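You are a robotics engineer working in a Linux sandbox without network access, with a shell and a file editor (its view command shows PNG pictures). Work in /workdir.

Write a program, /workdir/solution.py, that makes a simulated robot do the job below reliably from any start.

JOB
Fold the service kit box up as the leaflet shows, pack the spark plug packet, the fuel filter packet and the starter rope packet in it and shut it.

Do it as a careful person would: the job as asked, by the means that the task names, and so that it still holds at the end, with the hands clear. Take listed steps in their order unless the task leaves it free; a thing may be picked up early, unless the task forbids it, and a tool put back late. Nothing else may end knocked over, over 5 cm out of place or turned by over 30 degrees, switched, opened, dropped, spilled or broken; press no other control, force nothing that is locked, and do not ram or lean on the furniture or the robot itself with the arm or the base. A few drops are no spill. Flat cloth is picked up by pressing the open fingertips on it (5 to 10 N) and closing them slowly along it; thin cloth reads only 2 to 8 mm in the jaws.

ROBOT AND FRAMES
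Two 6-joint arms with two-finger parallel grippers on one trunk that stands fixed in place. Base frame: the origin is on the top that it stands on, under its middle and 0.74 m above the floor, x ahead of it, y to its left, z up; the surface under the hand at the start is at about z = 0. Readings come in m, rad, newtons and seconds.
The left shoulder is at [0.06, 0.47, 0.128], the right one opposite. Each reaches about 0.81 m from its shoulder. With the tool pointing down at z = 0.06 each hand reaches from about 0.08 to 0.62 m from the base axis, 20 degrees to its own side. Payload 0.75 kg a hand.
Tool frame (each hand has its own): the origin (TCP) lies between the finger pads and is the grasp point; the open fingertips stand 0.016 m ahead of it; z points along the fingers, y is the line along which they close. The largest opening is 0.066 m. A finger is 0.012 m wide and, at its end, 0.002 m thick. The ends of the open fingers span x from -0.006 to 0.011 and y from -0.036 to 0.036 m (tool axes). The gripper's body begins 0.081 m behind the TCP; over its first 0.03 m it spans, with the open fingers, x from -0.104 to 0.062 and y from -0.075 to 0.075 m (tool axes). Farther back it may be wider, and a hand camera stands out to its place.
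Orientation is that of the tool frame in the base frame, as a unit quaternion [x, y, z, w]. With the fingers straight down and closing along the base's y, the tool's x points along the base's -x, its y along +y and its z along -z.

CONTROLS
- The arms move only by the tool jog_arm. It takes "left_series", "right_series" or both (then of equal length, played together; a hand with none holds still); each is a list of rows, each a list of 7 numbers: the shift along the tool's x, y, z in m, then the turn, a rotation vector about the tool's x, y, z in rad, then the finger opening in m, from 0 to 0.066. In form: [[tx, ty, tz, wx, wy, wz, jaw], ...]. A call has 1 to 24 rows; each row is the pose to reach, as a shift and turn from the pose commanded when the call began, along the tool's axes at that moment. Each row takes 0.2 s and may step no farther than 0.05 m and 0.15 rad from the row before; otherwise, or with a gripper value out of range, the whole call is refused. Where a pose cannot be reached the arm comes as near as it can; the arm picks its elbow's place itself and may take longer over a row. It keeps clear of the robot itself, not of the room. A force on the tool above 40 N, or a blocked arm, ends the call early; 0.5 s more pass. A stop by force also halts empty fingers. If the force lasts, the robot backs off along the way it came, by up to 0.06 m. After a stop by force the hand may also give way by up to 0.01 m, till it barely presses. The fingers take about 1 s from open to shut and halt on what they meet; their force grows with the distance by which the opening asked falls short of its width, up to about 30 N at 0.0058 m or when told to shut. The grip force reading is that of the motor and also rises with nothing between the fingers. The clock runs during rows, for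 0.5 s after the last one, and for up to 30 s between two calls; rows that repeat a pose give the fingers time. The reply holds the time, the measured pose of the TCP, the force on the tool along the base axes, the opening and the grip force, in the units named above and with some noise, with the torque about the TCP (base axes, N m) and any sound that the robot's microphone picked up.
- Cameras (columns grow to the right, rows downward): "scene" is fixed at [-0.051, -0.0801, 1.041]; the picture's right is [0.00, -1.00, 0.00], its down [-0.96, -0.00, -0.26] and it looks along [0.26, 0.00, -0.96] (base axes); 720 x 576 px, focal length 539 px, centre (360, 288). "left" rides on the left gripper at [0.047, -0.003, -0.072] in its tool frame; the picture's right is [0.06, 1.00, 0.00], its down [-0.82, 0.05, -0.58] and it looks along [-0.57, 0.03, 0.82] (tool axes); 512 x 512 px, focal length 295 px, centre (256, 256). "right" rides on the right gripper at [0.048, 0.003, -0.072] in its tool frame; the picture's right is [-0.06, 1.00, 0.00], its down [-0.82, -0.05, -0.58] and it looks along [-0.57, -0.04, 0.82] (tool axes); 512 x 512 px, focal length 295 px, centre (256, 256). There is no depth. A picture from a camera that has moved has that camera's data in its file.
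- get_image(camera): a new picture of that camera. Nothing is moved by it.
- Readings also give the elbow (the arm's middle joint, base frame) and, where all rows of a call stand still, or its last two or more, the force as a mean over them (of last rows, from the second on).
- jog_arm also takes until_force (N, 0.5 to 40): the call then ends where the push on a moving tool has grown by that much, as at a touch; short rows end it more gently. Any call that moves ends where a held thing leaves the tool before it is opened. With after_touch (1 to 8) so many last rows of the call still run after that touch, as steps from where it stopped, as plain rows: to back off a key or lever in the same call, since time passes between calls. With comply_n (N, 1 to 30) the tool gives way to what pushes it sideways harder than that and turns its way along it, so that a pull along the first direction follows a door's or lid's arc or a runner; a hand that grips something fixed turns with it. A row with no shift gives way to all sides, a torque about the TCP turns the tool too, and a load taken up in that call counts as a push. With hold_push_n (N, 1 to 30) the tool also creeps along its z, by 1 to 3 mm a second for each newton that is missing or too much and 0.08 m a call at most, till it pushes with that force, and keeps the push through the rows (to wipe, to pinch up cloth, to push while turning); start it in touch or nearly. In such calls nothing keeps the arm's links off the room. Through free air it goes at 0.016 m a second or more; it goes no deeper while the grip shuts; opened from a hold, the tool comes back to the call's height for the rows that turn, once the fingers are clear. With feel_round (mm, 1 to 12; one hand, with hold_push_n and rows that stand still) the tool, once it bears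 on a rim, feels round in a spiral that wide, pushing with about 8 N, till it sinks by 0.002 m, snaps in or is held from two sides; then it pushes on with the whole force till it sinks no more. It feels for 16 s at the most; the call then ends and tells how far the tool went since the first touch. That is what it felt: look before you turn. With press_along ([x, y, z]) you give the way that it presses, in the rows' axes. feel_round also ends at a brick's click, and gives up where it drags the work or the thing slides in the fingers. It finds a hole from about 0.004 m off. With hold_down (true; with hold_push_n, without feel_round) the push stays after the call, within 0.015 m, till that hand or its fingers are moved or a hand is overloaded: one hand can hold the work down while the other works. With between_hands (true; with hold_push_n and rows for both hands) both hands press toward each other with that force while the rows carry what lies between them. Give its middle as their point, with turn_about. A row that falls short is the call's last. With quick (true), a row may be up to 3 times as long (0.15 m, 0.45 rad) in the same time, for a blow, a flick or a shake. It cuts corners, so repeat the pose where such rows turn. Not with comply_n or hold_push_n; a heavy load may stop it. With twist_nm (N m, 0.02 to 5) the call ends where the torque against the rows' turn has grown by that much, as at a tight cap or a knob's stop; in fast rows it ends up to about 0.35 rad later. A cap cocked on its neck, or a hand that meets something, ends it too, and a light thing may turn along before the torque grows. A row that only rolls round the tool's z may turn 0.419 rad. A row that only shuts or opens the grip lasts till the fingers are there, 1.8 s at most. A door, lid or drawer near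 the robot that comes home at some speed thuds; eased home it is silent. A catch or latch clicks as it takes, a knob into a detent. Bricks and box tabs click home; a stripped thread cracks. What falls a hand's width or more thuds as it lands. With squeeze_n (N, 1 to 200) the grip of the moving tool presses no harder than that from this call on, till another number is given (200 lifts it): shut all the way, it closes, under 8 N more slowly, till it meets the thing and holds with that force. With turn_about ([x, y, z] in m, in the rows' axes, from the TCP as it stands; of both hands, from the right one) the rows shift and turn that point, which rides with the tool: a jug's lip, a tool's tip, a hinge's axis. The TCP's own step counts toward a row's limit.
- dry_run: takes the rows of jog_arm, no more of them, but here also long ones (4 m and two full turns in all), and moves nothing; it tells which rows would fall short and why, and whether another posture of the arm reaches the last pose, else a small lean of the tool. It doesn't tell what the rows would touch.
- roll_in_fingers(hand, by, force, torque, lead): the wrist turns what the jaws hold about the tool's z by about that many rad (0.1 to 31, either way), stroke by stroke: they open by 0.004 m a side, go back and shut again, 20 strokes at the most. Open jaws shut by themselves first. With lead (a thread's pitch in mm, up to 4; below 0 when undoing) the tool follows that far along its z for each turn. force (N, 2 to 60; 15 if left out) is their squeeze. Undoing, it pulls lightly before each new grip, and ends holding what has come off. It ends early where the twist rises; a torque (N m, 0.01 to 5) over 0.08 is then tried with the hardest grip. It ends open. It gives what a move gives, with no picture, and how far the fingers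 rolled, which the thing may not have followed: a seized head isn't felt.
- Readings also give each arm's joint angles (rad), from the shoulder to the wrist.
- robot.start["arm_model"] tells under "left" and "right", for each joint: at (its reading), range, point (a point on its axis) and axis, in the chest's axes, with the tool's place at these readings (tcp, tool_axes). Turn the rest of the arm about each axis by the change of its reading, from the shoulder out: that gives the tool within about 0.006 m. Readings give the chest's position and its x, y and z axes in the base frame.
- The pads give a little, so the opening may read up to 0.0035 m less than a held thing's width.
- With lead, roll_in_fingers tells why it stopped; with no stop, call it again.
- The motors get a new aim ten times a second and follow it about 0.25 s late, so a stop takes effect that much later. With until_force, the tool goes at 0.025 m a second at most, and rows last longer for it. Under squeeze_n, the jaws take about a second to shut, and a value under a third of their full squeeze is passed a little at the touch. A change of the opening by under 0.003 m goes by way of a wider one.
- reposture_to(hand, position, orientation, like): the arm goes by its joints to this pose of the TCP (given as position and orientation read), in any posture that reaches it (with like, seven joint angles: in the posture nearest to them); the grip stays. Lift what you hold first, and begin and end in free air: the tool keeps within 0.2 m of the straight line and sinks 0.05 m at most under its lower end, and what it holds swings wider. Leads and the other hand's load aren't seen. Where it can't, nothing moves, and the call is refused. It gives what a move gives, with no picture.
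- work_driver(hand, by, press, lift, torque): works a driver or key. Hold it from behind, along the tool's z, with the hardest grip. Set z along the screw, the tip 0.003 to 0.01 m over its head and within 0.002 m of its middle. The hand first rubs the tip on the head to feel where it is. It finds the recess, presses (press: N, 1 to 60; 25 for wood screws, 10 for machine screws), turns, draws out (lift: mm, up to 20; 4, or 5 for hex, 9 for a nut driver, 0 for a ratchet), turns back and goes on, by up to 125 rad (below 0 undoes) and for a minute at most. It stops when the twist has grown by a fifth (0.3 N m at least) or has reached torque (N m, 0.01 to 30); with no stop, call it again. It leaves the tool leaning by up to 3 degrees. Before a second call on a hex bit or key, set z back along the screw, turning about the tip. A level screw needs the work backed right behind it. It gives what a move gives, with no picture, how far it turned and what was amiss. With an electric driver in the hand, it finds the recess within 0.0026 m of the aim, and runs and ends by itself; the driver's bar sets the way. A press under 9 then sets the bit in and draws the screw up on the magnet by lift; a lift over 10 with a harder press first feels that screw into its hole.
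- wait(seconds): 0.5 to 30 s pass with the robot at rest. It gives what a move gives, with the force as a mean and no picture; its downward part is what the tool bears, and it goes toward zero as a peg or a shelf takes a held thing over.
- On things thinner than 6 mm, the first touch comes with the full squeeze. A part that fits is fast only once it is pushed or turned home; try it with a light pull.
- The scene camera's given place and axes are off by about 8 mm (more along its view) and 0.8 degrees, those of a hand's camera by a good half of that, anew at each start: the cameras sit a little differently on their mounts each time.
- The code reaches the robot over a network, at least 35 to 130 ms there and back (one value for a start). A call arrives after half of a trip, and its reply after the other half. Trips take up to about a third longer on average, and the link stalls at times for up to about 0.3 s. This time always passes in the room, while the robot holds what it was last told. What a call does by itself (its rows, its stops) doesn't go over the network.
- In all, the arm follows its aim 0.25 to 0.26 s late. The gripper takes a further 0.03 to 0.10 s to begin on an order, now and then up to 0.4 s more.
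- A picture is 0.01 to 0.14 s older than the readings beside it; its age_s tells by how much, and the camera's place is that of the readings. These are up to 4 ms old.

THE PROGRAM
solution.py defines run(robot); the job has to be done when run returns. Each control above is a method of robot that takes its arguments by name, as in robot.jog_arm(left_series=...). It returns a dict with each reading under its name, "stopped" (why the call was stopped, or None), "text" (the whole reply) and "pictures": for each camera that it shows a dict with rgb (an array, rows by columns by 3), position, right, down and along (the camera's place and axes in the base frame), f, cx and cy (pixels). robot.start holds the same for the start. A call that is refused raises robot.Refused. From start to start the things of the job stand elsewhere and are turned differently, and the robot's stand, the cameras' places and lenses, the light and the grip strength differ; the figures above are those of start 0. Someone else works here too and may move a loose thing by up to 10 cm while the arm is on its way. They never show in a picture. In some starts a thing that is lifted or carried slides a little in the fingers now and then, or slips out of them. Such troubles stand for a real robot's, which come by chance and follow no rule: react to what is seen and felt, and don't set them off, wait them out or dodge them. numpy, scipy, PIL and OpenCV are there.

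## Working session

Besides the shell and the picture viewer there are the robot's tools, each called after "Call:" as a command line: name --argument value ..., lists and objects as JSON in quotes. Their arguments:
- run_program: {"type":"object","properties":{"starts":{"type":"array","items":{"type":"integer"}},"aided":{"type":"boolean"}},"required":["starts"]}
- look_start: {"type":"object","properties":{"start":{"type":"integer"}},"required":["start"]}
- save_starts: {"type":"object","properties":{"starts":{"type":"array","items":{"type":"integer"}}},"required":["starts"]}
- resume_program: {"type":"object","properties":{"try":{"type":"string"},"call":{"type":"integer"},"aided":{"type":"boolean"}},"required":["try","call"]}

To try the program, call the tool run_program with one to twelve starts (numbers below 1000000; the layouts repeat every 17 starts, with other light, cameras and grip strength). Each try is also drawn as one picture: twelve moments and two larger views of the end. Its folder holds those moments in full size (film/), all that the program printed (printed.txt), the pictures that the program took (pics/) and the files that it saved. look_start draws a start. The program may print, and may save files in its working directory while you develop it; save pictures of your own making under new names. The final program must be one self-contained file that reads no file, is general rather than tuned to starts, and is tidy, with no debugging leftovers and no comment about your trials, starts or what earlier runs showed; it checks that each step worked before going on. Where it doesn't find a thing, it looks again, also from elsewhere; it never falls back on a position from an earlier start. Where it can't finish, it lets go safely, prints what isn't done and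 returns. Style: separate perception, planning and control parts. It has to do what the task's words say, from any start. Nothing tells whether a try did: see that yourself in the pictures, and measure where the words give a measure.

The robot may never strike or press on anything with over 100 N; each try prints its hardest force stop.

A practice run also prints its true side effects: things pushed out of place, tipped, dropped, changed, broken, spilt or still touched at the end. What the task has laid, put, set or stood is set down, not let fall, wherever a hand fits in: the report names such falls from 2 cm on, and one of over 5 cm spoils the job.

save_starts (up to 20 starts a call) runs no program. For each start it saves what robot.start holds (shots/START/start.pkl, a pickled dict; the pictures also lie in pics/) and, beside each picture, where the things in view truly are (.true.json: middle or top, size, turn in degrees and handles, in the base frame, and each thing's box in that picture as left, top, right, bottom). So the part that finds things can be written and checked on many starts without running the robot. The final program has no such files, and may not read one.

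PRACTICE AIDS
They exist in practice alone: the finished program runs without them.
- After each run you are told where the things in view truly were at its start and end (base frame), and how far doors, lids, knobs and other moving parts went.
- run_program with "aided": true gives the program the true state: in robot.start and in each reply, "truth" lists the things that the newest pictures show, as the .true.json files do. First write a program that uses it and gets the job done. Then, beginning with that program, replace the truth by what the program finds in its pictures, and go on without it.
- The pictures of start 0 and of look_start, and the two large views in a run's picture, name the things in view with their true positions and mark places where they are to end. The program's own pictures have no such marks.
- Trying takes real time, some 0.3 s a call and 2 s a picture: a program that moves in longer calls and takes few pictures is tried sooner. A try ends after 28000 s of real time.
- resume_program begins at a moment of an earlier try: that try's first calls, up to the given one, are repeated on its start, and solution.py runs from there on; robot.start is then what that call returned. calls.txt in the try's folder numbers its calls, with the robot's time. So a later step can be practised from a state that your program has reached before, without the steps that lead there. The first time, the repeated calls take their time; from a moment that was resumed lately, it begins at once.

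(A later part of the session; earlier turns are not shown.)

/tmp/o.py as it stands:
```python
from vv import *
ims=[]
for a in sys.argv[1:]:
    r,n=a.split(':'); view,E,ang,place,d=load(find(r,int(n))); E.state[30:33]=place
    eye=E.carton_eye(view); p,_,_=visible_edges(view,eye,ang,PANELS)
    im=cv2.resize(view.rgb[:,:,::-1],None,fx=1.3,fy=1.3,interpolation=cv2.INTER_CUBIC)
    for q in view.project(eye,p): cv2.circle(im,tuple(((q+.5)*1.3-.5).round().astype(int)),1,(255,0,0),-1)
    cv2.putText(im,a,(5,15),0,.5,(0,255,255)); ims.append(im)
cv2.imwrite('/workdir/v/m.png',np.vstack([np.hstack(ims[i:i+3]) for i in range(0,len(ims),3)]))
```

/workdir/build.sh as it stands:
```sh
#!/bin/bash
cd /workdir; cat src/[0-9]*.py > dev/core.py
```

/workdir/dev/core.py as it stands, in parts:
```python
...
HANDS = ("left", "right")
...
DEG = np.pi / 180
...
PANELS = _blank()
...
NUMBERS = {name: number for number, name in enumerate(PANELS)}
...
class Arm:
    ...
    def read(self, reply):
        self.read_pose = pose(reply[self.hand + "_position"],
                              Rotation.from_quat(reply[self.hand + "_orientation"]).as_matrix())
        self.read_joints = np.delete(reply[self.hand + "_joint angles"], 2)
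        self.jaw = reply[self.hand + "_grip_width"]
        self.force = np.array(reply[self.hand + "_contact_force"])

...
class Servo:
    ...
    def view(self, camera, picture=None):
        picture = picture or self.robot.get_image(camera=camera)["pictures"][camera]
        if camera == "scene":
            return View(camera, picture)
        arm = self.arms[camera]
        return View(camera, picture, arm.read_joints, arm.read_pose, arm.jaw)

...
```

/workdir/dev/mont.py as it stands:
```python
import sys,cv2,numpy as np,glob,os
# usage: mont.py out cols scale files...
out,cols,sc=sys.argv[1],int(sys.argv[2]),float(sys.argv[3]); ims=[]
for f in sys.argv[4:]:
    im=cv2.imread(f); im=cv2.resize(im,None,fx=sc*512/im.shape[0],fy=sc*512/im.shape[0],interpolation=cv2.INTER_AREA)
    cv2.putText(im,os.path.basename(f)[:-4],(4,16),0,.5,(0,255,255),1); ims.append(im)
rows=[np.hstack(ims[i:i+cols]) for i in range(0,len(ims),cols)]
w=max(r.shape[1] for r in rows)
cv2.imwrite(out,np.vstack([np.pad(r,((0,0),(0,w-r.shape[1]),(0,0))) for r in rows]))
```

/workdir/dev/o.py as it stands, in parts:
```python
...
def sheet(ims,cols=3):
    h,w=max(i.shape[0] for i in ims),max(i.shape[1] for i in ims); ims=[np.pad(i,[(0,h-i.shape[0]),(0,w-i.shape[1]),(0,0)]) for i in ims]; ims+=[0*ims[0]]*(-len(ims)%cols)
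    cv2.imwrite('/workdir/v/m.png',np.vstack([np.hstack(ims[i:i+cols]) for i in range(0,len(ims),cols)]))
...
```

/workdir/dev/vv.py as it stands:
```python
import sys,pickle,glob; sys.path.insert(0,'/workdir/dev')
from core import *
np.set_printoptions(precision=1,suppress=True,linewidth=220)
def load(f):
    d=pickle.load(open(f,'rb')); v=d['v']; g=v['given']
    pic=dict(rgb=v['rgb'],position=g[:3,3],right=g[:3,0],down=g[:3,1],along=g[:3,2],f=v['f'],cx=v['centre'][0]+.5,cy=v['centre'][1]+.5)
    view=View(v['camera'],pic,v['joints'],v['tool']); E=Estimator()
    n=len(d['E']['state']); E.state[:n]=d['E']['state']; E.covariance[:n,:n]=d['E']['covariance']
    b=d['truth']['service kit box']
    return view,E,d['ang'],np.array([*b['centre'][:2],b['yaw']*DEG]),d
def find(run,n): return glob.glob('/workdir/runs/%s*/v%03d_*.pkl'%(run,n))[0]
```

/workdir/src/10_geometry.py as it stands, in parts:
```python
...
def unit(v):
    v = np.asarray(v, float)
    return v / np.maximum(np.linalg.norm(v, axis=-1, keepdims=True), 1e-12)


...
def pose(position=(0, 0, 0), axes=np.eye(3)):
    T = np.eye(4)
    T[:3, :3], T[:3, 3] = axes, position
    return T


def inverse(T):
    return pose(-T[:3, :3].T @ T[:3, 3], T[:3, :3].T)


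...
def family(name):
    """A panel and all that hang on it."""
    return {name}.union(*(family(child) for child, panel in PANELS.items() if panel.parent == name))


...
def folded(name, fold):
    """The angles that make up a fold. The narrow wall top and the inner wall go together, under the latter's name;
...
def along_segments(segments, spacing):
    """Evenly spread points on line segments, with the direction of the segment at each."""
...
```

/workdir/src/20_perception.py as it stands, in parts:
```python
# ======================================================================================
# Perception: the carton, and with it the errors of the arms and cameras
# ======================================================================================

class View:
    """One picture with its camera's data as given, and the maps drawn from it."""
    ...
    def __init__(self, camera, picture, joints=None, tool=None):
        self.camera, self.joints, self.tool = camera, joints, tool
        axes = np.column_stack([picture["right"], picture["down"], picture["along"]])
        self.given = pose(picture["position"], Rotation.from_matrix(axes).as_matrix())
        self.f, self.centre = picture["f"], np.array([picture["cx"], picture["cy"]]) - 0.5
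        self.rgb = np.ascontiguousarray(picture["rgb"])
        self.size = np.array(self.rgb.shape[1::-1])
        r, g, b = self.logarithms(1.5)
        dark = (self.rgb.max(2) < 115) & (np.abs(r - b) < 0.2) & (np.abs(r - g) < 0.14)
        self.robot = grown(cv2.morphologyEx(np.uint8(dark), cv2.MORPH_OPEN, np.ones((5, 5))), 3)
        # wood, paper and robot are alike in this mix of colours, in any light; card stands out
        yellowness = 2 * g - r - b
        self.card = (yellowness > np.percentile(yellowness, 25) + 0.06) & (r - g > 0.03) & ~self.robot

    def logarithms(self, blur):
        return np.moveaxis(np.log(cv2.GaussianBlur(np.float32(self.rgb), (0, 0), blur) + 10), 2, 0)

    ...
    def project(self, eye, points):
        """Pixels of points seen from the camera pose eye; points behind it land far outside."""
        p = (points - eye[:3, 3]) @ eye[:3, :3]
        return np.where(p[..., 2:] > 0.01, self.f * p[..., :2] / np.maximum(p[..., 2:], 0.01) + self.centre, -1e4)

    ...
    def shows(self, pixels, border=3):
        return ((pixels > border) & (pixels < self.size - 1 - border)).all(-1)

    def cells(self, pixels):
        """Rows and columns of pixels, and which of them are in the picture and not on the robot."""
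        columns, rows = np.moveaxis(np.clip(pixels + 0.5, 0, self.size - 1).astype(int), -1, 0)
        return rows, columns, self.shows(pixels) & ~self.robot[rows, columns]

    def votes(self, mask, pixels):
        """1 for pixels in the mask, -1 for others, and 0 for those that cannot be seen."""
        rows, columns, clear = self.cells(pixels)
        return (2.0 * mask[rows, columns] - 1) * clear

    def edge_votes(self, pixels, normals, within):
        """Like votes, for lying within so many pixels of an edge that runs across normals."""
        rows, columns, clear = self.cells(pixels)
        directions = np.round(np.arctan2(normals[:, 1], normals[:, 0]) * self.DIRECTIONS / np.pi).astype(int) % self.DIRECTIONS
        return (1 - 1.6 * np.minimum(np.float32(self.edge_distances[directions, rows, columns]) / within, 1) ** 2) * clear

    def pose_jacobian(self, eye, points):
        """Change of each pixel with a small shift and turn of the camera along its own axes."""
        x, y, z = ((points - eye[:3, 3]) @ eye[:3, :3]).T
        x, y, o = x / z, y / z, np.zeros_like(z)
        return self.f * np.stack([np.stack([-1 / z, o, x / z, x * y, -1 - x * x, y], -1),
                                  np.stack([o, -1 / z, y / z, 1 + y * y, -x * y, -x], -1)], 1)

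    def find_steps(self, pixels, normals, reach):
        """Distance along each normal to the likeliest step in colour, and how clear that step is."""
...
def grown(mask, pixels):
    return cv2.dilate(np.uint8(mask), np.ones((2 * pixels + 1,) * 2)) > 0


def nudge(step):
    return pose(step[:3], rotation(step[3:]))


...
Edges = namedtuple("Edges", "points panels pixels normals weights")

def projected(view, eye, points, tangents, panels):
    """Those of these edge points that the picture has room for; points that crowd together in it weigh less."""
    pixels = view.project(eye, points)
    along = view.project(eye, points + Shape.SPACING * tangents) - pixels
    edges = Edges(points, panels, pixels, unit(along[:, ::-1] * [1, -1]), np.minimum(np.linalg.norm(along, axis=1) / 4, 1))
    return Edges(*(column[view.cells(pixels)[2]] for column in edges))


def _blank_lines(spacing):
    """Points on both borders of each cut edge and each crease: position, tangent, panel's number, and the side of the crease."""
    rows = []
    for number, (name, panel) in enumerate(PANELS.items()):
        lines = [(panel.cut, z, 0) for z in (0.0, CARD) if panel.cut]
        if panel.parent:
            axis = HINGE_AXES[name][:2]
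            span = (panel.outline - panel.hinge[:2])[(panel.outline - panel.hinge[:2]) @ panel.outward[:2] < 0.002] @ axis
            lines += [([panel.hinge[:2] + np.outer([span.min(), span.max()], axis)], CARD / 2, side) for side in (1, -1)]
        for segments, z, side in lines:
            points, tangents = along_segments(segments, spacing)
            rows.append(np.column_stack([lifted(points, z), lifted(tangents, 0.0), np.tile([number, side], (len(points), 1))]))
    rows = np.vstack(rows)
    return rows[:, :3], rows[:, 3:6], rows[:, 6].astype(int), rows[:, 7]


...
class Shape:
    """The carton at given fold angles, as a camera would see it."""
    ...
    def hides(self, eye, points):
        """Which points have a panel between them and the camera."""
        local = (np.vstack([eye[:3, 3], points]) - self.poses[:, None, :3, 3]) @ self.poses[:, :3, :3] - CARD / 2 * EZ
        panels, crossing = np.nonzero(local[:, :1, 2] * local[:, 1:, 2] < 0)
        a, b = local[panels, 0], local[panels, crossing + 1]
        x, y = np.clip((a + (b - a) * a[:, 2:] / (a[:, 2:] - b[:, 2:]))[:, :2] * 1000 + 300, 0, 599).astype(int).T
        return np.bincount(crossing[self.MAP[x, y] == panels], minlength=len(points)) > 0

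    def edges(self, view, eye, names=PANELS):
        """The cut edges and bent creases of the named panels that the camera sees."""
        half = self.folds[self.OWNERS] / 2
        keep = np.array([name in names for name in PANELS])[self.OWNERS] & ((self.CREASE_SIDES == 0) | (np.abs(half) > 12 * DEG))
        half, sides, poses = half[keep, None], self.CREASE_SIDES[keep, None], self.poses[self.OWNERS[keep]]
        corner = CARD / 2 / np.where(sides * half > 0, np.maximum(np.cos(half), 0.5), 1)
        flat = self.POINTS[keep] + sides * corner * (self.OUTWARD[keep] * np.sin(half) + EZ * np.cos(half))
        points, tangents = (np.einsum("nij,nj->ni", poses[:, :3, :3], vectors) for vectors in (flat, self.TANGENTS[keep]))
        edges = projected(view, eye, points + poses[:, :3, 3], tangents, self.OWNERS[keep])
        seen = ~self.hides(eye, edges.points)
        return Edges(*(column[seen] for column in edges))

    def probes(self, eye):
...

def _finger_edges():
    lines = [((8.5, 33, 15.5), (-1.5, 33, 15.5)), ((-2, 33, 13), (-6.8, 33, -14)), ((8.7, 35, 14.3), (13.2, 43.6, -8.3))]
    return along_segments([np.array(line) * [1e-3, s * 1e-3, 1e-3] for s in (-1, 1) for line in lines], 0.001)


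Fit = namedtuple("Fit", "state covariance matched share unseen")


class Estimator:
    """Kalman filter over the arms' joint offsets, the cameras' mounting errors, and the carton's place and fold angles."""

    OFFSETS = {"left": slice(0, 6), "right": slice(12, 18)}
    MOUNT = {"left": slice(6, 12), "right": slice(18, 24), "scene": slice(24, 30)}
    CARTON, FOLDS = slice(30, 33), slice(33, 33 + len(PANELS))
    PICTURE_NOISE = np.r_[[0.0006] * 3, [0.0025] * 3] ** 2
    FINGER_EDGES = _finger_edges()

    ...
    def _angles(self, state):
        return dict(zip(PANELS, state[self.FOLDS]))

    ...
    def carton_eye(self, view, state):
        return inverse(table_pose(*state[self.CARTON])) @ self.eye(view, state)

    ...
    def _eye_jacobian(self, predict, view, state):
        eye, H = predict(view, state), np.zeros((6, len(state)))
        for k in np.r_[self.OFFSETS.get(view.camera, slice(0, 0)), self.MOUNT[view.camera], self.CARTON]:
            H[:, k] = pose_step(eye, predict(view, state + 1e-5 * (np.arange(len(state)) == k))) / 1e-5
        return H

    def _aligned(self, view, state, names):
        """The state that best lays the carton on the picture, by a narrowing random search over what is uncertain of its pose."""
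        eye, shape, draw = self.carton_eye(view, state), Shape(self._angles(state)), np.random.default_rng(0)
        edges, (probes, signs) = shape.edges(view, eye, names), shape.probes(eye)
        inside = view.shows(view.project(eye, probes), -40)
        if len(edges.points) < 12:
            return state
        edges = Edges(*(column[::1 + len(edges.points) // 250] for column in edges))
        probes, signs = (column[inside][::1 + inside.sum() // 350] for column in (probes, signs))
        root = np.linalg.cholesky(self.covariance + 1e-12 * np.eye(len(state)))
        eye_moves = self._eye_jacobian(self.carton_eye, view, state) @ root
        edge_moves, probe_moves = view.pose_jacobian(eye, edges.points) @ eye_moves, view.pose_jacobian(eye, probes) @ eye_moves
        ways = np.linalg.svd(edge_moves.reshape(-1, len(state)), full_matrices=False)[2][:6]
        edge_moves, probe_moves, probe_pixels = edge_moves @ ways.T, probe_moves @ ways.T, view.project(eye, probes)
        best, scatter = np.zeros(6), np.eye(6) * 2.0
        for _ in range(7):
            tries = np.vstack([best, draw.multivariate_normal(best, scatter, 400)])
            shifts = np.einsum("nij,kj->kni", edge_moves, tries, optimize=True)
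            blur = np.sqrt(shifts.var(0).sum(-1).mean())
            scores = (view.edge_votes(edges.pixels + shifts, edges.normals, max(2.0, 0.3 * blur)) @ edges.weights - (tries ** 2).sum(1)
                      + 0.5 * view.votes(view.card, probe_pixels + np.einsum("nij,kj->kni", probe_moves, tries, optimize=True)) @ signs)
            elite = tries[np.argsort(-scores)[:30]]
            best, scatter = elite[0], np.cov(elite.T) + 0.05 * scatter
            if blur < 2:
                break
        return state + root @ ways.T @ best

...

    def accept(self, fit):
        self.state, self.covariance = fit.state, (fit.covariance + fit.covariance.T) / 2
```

```bash
cd /workdir; python dev/mont.py v/m.png 4 0.66 $(for n in 0 1 2 3 4 5 6 7 8 9 10 11; do echo shots/$n/pics/000_scene.png; done); python - <<'E'
import json
print(json.dumps(json.load(open('/workdir/shots/0/pics/000_scene.true.json')))[:2500])
E
```

```text
{"time_s": 0.0, "things": [{"name": "service kit box", "centre": [0.088, -0.216, 0.002], "size": [0.193, 0.123, 0.003], "yaw": -149.0, "tilt": 0, "foot_top_z": [0.0, 0.003], "box": [375, 303, 484, 423]}, {"name": "spark plug packet", "centre": [0.183, 0.001, 0.01], "size": [0.075, 0.022, 0.02], "yaw": -55.0, "tilt": 0, "foot_top_z": [0.0, 0.02], "box": [297, 295, 336, 327]}, {"name": "service kit box inside", "top": [0.089, -0.217, 0.003], "size": [0.166, 0.086], "yaw": -149.0}, {"name": "fuel filter packet", "centre": [0.273, -0.101, 0.01], "size": [0.046, 0.03, 0.02], "yaw": 14.0, "tilt": 0, "foot_top_z": [0.0, 0.02], "box": [359, 253, 379, 281]}, {"name": "starter rope packet", "centre": [0.484, 0.134, 0.009], "size": [0.056, 0.046, 0.018], "yaw": -99.0, "tilt": 0, "foot_top_z": [0.0, 0.018], "box": [241, 157, 273, 182]}, {"name": "service kit box left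 front ear", "centre": [0.145, -0.078, 0.002], "handles": [[0.125, -0.064, 0.002]], "moves": "turns", "axis": [0.85, 0.52, 0.0], "pivot": [0.161, -0.103, 0.002], "now": -0.0, "shut_open": [90.0, 0.0], "box": [341, 314, 375, 348]}, {"name": "service kit box left side", "centre": [0.191, -0.153, 0.002], "moves": "turns", "axis": [0.52, -0.85, 0.0], "pivot": [0.17, -0.165, 0.002], "now": 0.0, "shut_open": [90.0, 0.0], "box": [364, 284, 427, 334]}, {"name": "service kit box lid flap", "centre": [0.214, -0.421, 0.002], "handles": [[0.22, -0.431, 0.002]], "moves": "turns", "axis": [-0.85, -0.52, 0.0], "pivot": [0.204, -0.405, 0.002], "now": 0.0, "shut_open": [90.0, 0.0], "box": [498, 262, 560, 323]}, {"name": "service kit box left lid wing", "centre": [0.269, -0.302, 0.002], "handles": [[0.287, -0.304, 0.002]], "moves": "turns", "axis": [0.52, -0.85, 0.0], "pivot": [0.253, -0.309, 0.002], "now": 0.0, "shut_open": [90.0, 0.0], "box": [451, 254, 493, 291]}, {"name": "service kit box lid", "centre": [0.174, -0.357, 0.002], "moves": "turns", "axis": [-0.85, -0.52, 0.0], "pivot": [0.145, -0.308, 0.002], "now": -0.0, "shut_open": [90.0, 0.0], "box": [450, 265, 537, 373]}, {"name": "service kit box left back ear", "centre": [0.235, -0.225, 0.002], "handles": [[0.237, -0.247, 0.002]], "moves": "turns", "axis": [-0.85, -0.52, 0.0], "pivot": [0.222, -0.202, 0.002], "now": 0.0, "shut_open": [90.0, 0.0], "box": [415, 275, 449, 302]}, {"name": "box leaflet", "centre": [0.521, -0.185, 0.133], "size": [0.42, 0.193, 0.265], "yaw": -80.0, "tilt": 0, "foot_top_z": [0.0, 0.265], "box": [293, 34, 538, 208]}, {"name": "service kit b
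```

View /workdir/v/m.png

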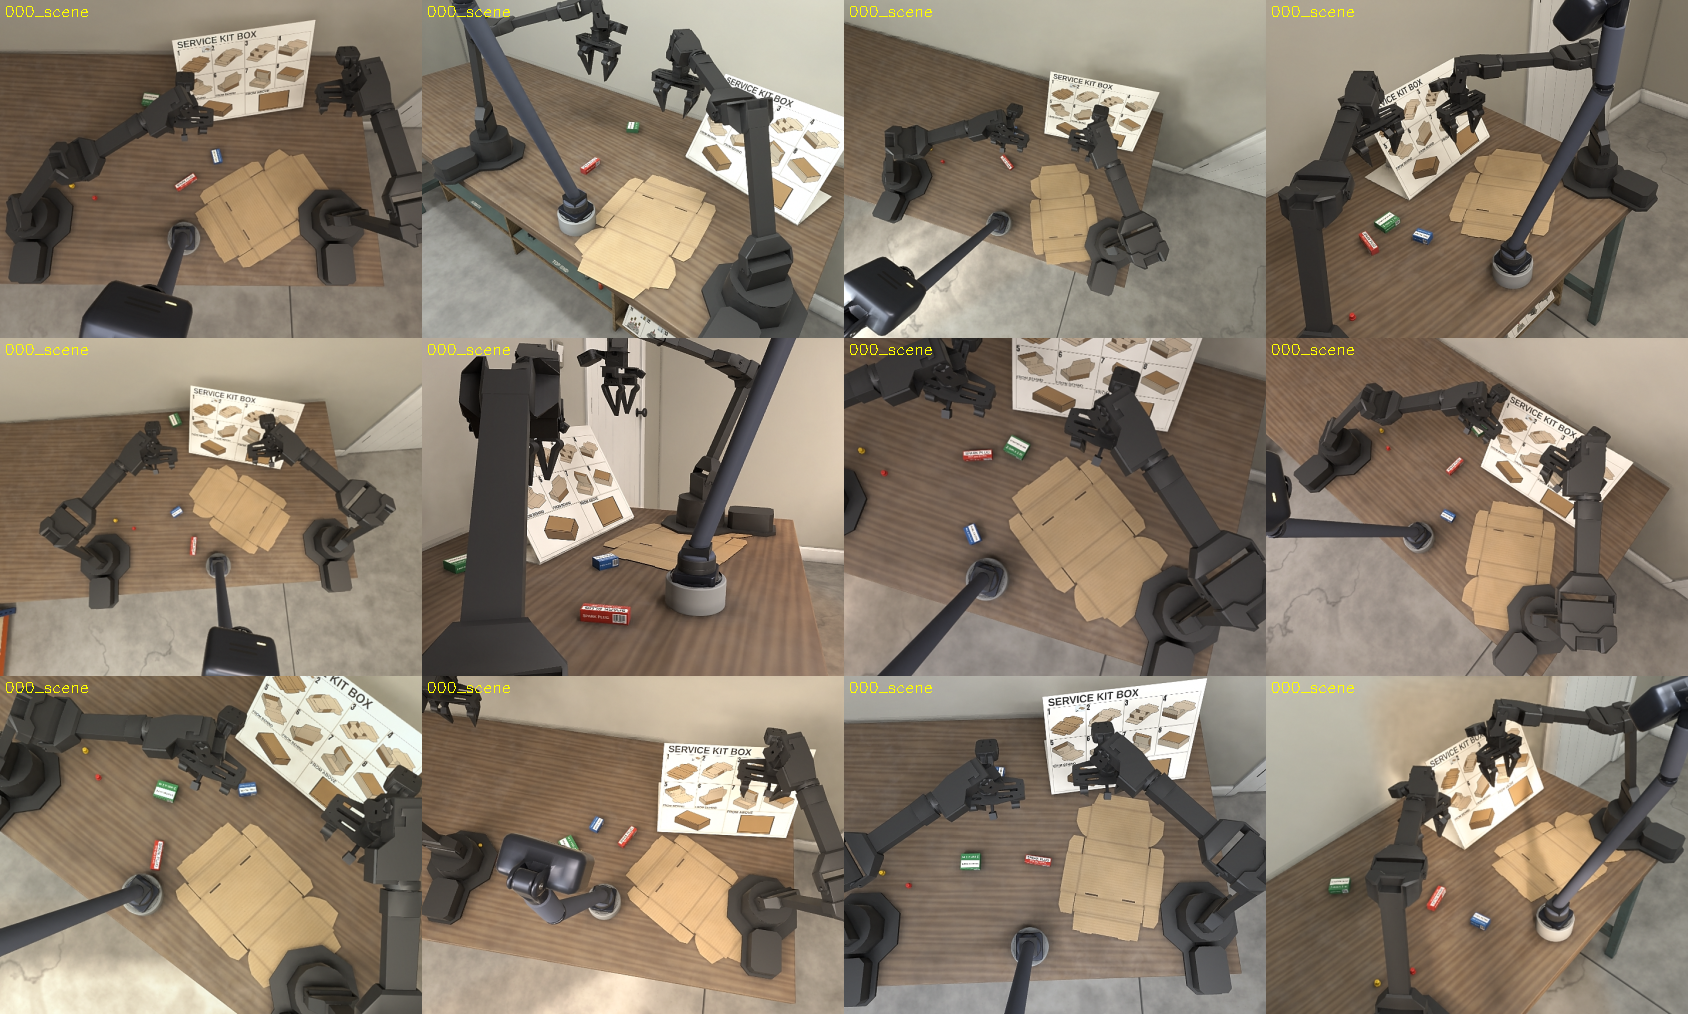

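```bash
cd /workdir; cat > dev/cs.py <<'E'
from o import *
ims=[]
for n,c in [(0,'left'),(1,'right'),(3,'right'),(5,'right'),(8,'right'),(9,'left'),(10,'right'),(12,'right'),(13,'left'),(14,'right'),(15,'right'),(16,'right')]:
    st=pickle.load(open('/workdir/shots/%d/start.pkl'%n,'rb')); v=View(c,st['pictures'][c])
    r,g,b=v.logarithms(1.5); im=v.rgb[:,:,::-1].copy(); ims.append(im)
    own=np.zeros(r.shape,bool); own[400:500,20:110]=own[400:500,400:490]=True
    dark=v.rgb.max(2)<130; wood=(r-b>.25)&~v.card
    print(n,c,'own lum',np.percentile(v.rgb.max(2)[own&dark],[5,50,95]),'r-b',np.percentile((r-b)[own&dark],[5,50,95]).round(2).tolist(),'wood lum',np.percentile(v.rgb.max(2)[wood],[2,50,95]),'r-b',np.percentile((r-b)[wood],[5,50,95]).round(2).tolist())
sheet([cv2.resize(i,None,fx=.75,fy=.75) for i in ims],4)
E
cd dev; python cs.py
```

```text
0 left own lum [ 8.  32.  49.5] r-b [0.14, 0.24, 0.31] wood lum [ 33. 111. 133.] r-b [0.27, 0.44, 0.49]
1 right own lum [10. 28. 41.] r-b [0.08, 0.12, 0.17] wood lum [ 78. 118. 138.] r-b [0.29, 0.33, 0.37]
3 right own lum [18. 32. 93.] r-b [0.09, 0.13, 0.37] wood lum [ 54. 116. 188.] r-b [0.28, 0.37, 0.43]
5 right own lum [38. 46. 61.] r-b [0.07, 0.12, 0.19] wood lum [ 87. 114. 208.] r-b [0.27, 0.34, 0.41]
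8 right own lum [31. 42. 55.] r-b [0.06, 0.11, 0.22] wood lum [ 82. 116. 175.] r-b [0.27, 0.39, 0.43]
9 left own lum [35. 41. 69.] r-b [0.02, 0.09, 0.14] wood lum [ 95. 110. 120.] r-b [0.29, 0.33, 0.36]
10 right own lum [16. 30. 96.] r-b [-0.05, 0.02, 0.16] wood lum [ 74.  99. 119.] r-b [0.25, 0.28, 0.38]
12 right own lum [ 43.  59. 112.] r-b [0.18, 0.33, 0.63] wood lum [ 42. 108. 232.] r-b [0.29, 0.41, 0.63]
13 left own lum [14. 33. 41.] r-b [0.07, 0.15, 0.19] wood lum [ 92. 119. 137.] r-b [0.3, 0.35, 0.39]
14 right own lum [28. 48. 67.] r-b [0.06, 0.16, 0.23] wood lum [ 90. 141. 224.] r-b [0.31, 0.43, 0.47]
15 right own lum [43. 50. 76.] r-b [0.08, 0.16, 0.23] wood lum [ 83. 133. 214.] r-b [0.3, 0.41, 0.45]
16 right own lum [38. 48. 73.] r-b [0.11, 0.12, 0.22] wood lum [ 77. 128. 177.] r-b [0.31, 0.41, 0.45]
```

View /workdir/v/m.png

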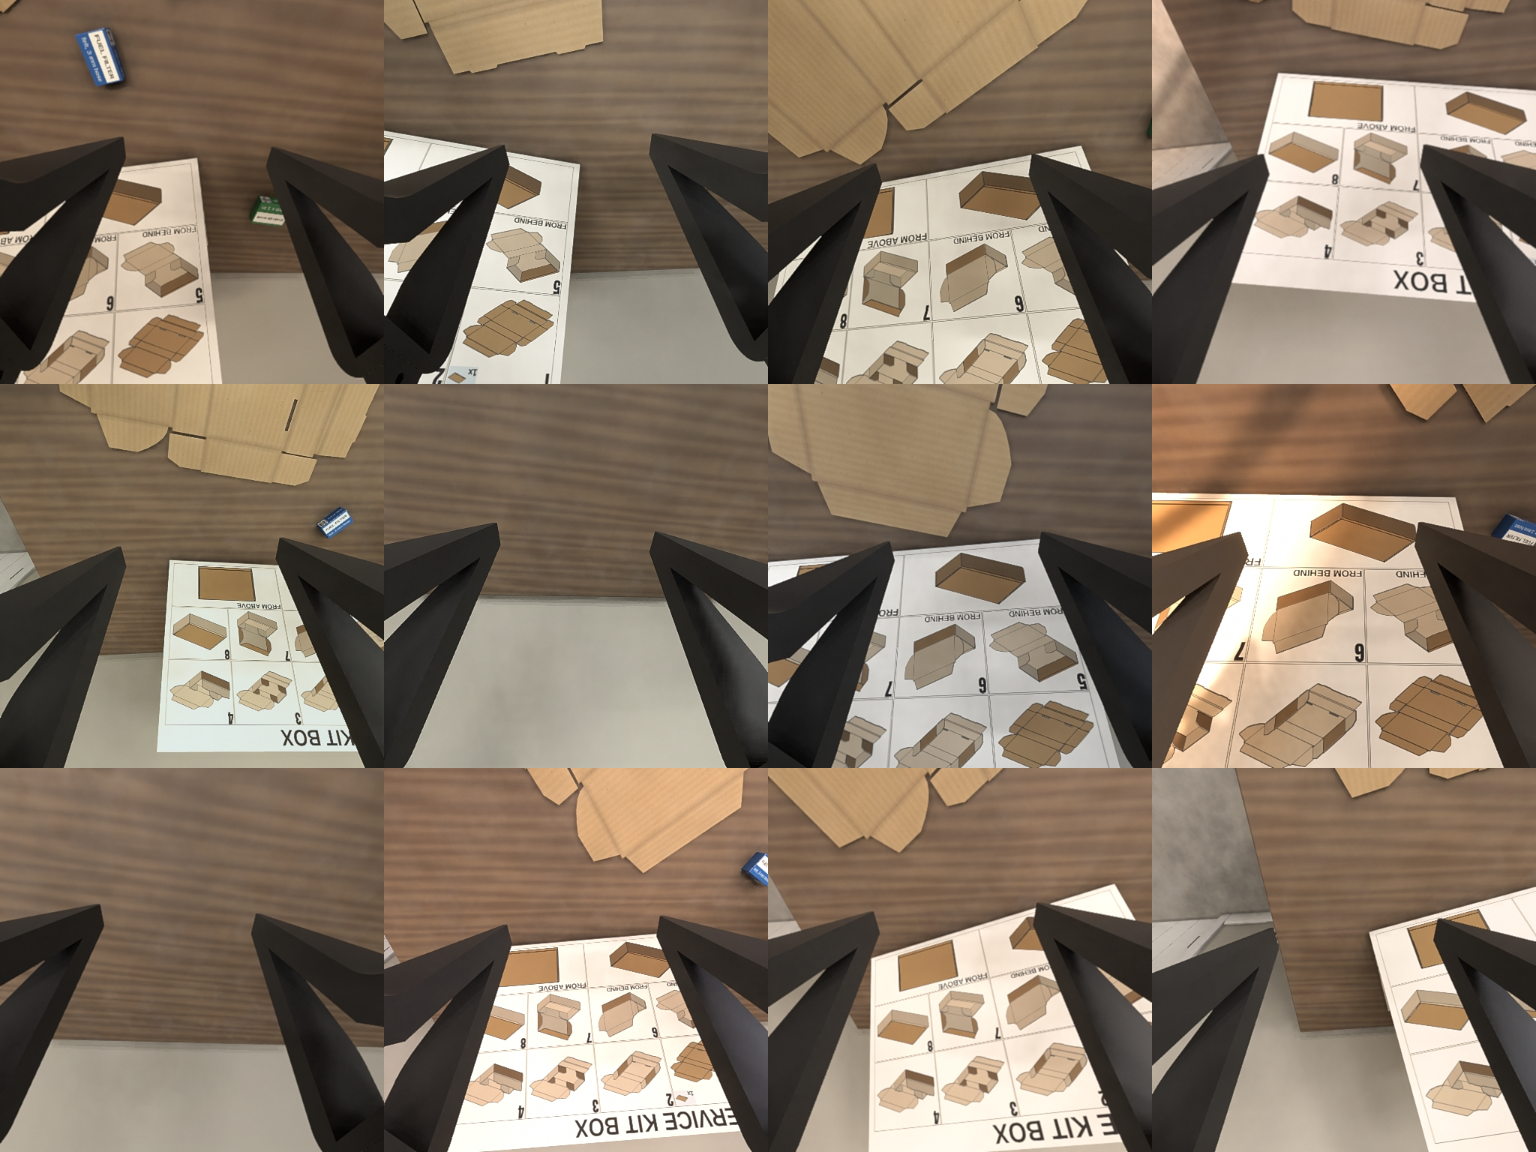

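```bash
cd /workdir; python - <<'E'
import re
s=open('src/20_perception.py').read()
s=s.replace('''# Perception: the carton, and with it the errors of the arms and cameras
''','''# Perception: the carton, and with it the errors of the arms and cameras
''')
old=s[s.index("        r, g, b = self.logarithms(1.5)\n"):s.index("    def logarithms")]
new='''        r, g, b = self.logarithms(1.5)
        brightness, tint = self.rgb.max(2), np.maximum(np.abs(r - b), 1.6 * np.abs(r - g))
        self.robot = grown(opened((brightness < 72) & (tint < 0.33) | (brightness < 120) & (tint < 0.21), 2), 3)
        # wood, paper and robot are alike in this mix of colours, in any light; card stands out
        yellowness = 2 * g - r - b
        self.card = (yellowness > np.percentile(yellowness, 25) + 0.06) & (r - g > 0.03) & ~self.robot

'''
s=s.replace(old,new)
s=s.replace('''def nudge(step):''','''def opened(mask, pixels):
    return cv2.morphologyEx(np.uint8(mask), cv2.MORPH_OPEN, np.ones((2 * pixels + 1,) * 2)) > 0


def nudge(step):''')
old=s[s.index("def projected("):s.index("def _blank_lines")]
new='''def projected(view, eye, points, tangents, panels):
    """Edge points as they lie in the picture; points that crowd together in it weigh less."""
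    pixels = view.project(eye, points)
    along = view.project(eye, points + Shape.SPACING * tangents) - pixels
    return Edges(points, panels, pixels, unit(along[:, ::-1] * [1, -1]), np.minimum(np.linalg.norm(along, axis=1) / 4, 1))


def chosen(edges, which):
    return Edges(*(column[which] for column in edges))


'''
s=s.replace(old,new)
s=s.replace('''        seen = ~self.hides(eye, edges.points)
        return Edges(*(column[seen] for column in edges))
''','''        edges = chosen(edges, view.cells(edges.pixels)[2])
        return chosen(edges, ~self.hides(eye, edges.points))
''')
old=s[s.index("def _finger_edges"):s.index("class Estimator")]
new='''def _finger_edges():
    """Outline of the open fingertips in the tool frame, running so that the picture's normals point away from them."""
    lines = [((8.5, 33, 15.5), (-1.5, 33, 15.5)), ((-2, 33, 13), (-6.8, 33, -14)), ((13.2, 43.6, -8.3), (8.7, 35, 14.3))]
    return along_segments([np.array(line[::-s]) * [1e-3, s * 1e-3, 1e-3] for s in (-1, 1) for line in lines], 0.001)


Fit = namedtuple("Fit", "state covariance matched share unseen")


'''
s=s.replace(old,new)
old=s[s.index("    def _aligned("):s.index("    def accept(")]
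new='''    def _aligned(self, view, predict, points, telling, score):
        """The state that best lays a model on the picture, by a narrowing random search over what is uncertain of the camera's pose.
        score rates many tries at the pixels of points, given their blur; telling are those that the search is laid out for."""
        eye, draw, size = predict(view, self.state), np.random.default_rng(0), len(self.state)
        root = np.linalg.cholesky(self.covariance + 1e-12 * np.eye(size))
        eye_moves = self._eye_jacobian(predict, view, self.state) @ root
        ways = np.linalg.svd((view.pose_jacobian(eye, telling) @ eye_moves).reshape(-1, size), full_matrices=False)[2][:6]
        moves, pixels = view.pose_jacobian(eye, points) @ eye_moves @ ways.T, view.project(eye, points)
        best, scatter = np.zeros(6), np.eye(6) * 2.0
        for _ in range(8):
            tries = np.vstack([best, draw.multivariate_normal(best, scatter, 400)])
            shifts = np.einsum("nij,kj->kni", moves, tries, optimize=True)
            blur = np.sqrt(np.median(shifts.var(0).sum(-1)))
            elite = tries[np.argsort((tries ** 2).sum(1) - score(pixels + shifts, blur))[:30]]
            best, scatter = elite[0], np.cov(elite.T) + 0.05 * scatter
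            if blur < 2:
                break
        return self.state + root @ ways.T @ best

    def _refined(self, view, state, mean, predict, edges_of):
        """Iterated Kalman update from the distances between the model's edges and the picture's, which has a small error
        of its own in the camera's pose."""
        n, jacobian = len(state), self._eye_jacobian(predict, view, state)
        x, mean, prior = np.r_[state, np.zeros(6)], np.r_[mean, np.zeros(6)], np.diag(np.r_[np.zeros(n), 1 / self.PICTURE_NOISE])
        prior[:n, :n] = np.linalg.inv(self.covariance)
        for reach in (6, 4, 3, 3, 2.5, 2.5):
            eye = predict(view, x[:n]) @ nudge(x[n:])
            edges, levers = edges_of(eye, x[:n])
            if not len(edges.points):
                return Fit(self.state, self.covariance, 0, 0, set())
            misses, clearness = view.find_steps(edges.pixels, edges.normals, reach)
            own = np.einsum("ni,nij->nj", edges.normals, view.pose_jacobian(eye, edges.points))
            J = np.hstack([own @ jacobian, own])
            J[:, self.FOLDS] = -np.einsum("nj,nkj->nk", own[:, :3], levers @ eye[:3, :3])
            found = edges.weights * np.clip(clearness / 0.05 - 0.8, 0, 1)
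            weights = 0.15 * found / (max(0.6, reach / 3) ** 2 + misses ** 2)
            information = prior + J.T @ (J * weights[:, None])
            x = x + np.linalg.solve(information, prior @ (mean - x) + J.T @ (weights * misses))
        matched = found @ (np.abs(misses) < 1)
        return Fit(x[:n], np.linalg.inv(information)[:n, :n], matched, matched / (edges.weights.sum() + 1), set())

    def fit_fingers(self, view):
        """What the outline of the open fingertips tells of a hand camera's mounting."""
        def predict(view, state):
            return inverse(view.tool) @ view.given @ nudge(state[self.MOUNT[view.camera]])

        def edges_of(eye, state):
            edges = projected(view, eye, *self.FINGER_EDGES, np.zeros(len(self.FINGER_EDGES[0])))
            return edges, np.zeros((len(edges.points), len(PANELS), 3))

        def score(pixels, blur):
            outside, inside = (light[view.cells(pixels + side * np.clip(blur / 2, 2.5, 9) * edges.normals)[:2]] for side in (1, -1))
            return np.clip((outside - inside) / 0.35, -1, 1).sum(-1)

        edges, light = edges_of(predict(view, self.state), None)[0], np.minimum(view.logarithms(1.0)[0], np.log(130))
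        return self._refined(view, self._aligned(view, predict, edges.points, edges.points, score), self.state, predict, edges_of)

    def _scanned(self, view, state, name, low, high):
        """The fold angle between low and high that lays a panel's edges on those in the picture, or None if none stands out."""
        eye, angles = self.carton_eye(view, state), self._angles(state)
        folds, scores = np.arange(low, high, (1.0 if name in ("back wall", "lid") else 1.5) * DEG), []
        for fold in folds:
            edges = Shape({**angles, **folded(name, fold)}).edges(view, eye, folded(name, fold))
            scores.append(view.edge_votes(edges.pixels, edges.normals, 3) @ edges.weights)
        best = np.argmax(scores)
        rival = np.where(np.abs(folds - folds[best]) > 10 * DEG, scores, 0).max()
        return folds[best] if scores[best] > 1.2 * rival + 3 else None

    def fit_carton(self, view, scans=None):
        """What the view would make of the estimate; scans gives the ranges in which to seek the angles of panels, parents first."""
        def edges_of(eye, state):
            shape = Shape(self._angles(state))
            edges = shape.edges(view, eye, known)
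            return edges, shape.levers(edges)

        def score(pixels, blur):
            return (view.edge_votes(pixels[:, :len(steady.points)], steady.normals, max(2.0, 0.3 * blur)) @ steady.weights
                    + 0.5 * view.votes(view.card, pixels[:, len(steady.points):]) @ signs)

        scans, eye, unseen, mean = scans or {}, self.carton_eye(view, self.state), set(), self.state.copy()
        known = set(PANELS).difference(*map(family, scans))
        steady, (probes, signs) = edges_of(eye, self.state)[0], Shape(self.angles).probes(eye)
        inside = view.shows(view.project(eye, probes), -40)
        steady = chosen(steady, slice(None, None, 1 + len(steady.points) // 250))
        probes, signs = (column[inside][::1 + inside.sum() // 350] for column in (probes, signs))
        state = mean.copy() if len(steady.points) < 12 else self._aligned(
            view, self.carton_eye, np.vstack([steady.points, probes]), steady.points, score)
        if scans:
            state = self._refined(view, state, mean, self.carton_eye, edges_of).state.copy()
        for name, (low, high) in scans.items():
            fold = None if any(name in family(other) for other in unseen) else self._scanned(view, state, name, low, high)
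            if fold is None:
                unseen.add(name)
            for part, angle in {} if fold is None else folded(name, fold).items():
                state[self.FOLDS.start + NUMBERS[part]] = mean[self.FOLDS.start + NUMBERS[part]] = angle
        known = set(PANELS).difference(*map(family, unseen))
        return self._refined(view, state, mean, self.carton_eye, edges_of)._replace(unseen=unseen)

'''
s=s.replace(old,new.replace("for part, angle in {} if fold is None else folded(name, fold).items():","for part, angle in ({} if fold is None else folded(name, fold)).items():"))
open('src/20_perception.py','w').write(s)
E
./build.sh; cat > dev/tf.py <<'E'
from o import *
import time
def start_views(n):
    st=pickle.load(open('/workdir/shots/%d/start.pkl'%n,'rb')); V={'scene':View('scene',st['pictures']['scene'])}
    for h in HANDS: V[h]=View(h,st['pictures'][h],np.delete(st[h+'_joint angles'],2),pose(st[h+'_position'],Rotation.from_quat(st[h+'_orientation']).as_matrix()))
    return V,st
if __name__=='__main__':
  ims=[]
  for n in range(17):
    V,st=start_views(n); row=[]
    for h in HANDS:
        E=Estimator(); v=V[h]; f=E.fit_fingers(v); row.append('%s %.0f %.2f %s'%(h,f.matched,f.share,f.state[E.MOUNT[h]]*1e3))
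        eye=inverse(v.tool)@v.given@nudge(f.state[E.MOUNT[h]]); im=v.rgb[:,:,::-1].copy()
        for q in v.project(eye,E.FINGER_EDGES[0]): cv2.circle(im,tuple(q.round().astype(int)),1,(0,255,0),-1)
        ims.append(im[160:340,40:470])
    print(n,*row,np.array(st['left_position'])*1e3,np.array(st['right_position'])*1e3)
  sheet(ims[:32],4)
E
cd dev; python tf.py
```

```text
0 left 121 0.98 [-1.5  3.6 -4.6  1.8 -1.4 -6.2] right 121 0.98 [-2.9 -1.6  0.2  4.4  0.5  0.3] [289.5  -8.3 205.5] [ 336.5 -419.2  244.9]
1 left 122 0.99 [-1.4  5.  -2.6  2.8 -0.7 -2.3] right 122 0.99 [-1.4  7.  -4.8  1.4 -2.1 14.6] [304.1 182.4 287.7] [346.5 -74.5 228.5]
2 left 121 0.98 [-4.5  0.7  3.   0.7 -5.1  4.5] right 122 0.99 [-5.2  1.9 -0.7  0.6 -4.4 -0.1] [288.9  16.5 205.7] [ 324.8 -264.   288.9]
3 left 122 0.99 [-2.7  1.6 -2.2  2.7 -3.  -3.7] right 122 0.99 [ 1.2 -2.7  0.2  4.2  3.9  4.2] [332.8 123.8 263.8] [ 318.7 -155.   207.6]
4 left 122 0.99 [ 1.6  2.8 -0.8  0.5  1.7 -7.2] right 122 0.99 [-0.9  0.6 -4.6  3.   1.5 -3.5] [373.7 187.6 207.3] [ 367.7 -199.   207.3]
5 left 122 0.99 [-4.  -3.1  2.3  3.8 -5.9 -4.6] right 120 0.98 [0.3 0.1 2.7 4.1 0.6 0.3] [290.3  -3.9 206. ] [ 252.1 -363.8  316. ]
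6 left 122 0.99 [0.8 5.2 1.6 0.7 0.8 0.7] right 114 0.93 [-6.1 -8.2  5.1  5.5 -4.5  5. ] [329.7 130.7 233. ] [ 309.3 -172.8  254.5]
7 left 121 0.98 [-0.1 -3.  -1.5  5.1 -1.6  2.1] right 121 0.98 [ 0.7  1.7 11.   0.9  0.2  0.4] [352.7  34.6 205.1] [ 308.8 -282.5  318.3]
8 left 122 0.99 [-2.3  3.8 -1.1  1.2 -3.3  4.4] right 122 0.99 [-3.8 -3.1  1.3  4.6 -2.4 -1.4] [289.7   9.1 205. ] [ 287.6 -304.2  317.7]
9 left 122 0.99 [ 0.1  3.4  1.7  2.4 -1.3  0.2] right 43 0.35 [-3.4  4.3 14.9 -0.5 -1.5  4.4] [396.6 469.8 272.9] [ 281.3 -369.9  276.5]
10 left 117 0.95 [-2.7  0.2 -2.9  2.9 -4.9  4.9] right 122 0.99 [-2.4 -0.9 -3.1  3.5 -1.3  5.2] [346.3  75.4 205. ] [ 368.6 -196.9  207. ]
11 left 121 0.98 [ 0.2 -0.6 -1.6  3.4 -1.6 -2.3] right 122 0.99 [-0.1 -0.  -8.2  3.5  0.2  5.2] [331.9 124.5 206.7] [ 325.2 -141.8  261.6]
12 left 122 0.99 [  1.6  -1.  -10.9   4.4   0.5  -3.7] right 109 0.89 [ 4.   0.1 11.   1.7  5.6 -0.4] [283.5  62.3 266.9] [ 355.6 -297.7  208.4]
13 left 122 0.99 [ 5.4  3.5 -0.1  1.1  6.2 -0.4] right 122 0.99 [-5.5  4.4 -5.1  1.7 -4.2 -4.9] [395.6 470.  204.3] [ 370.8 -412.6  306.9]
14 left 121 0.98 [ 5.   1.5 -5.1  4.   2.5 -0.4] right 122 0.99 [-2.8  0.1 -1.4  4.1 -2.  -1.1] [289.5  -2.7 204.9] [ 309.4 -281.9  296.2]
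15 left 122 0.99 [-4.3 -2.7  4.1  3.4 -6.  -1.5] right 119 0.97 [ 1.   3.5  4.   1.   3.4 -3.1] [290.   13.9 206. ] [ 313.8 -276.8  270.8]
16 left 122 0.99 [ 0.7 -2.   0.9  4.9 -0.8 -3.3] right 122 0.99 [-3.7 -2.8  4.3  4.2 -4.1 -0. ] [290.    3.5 206.3] [ 368.3 -465.6  249.2]
```

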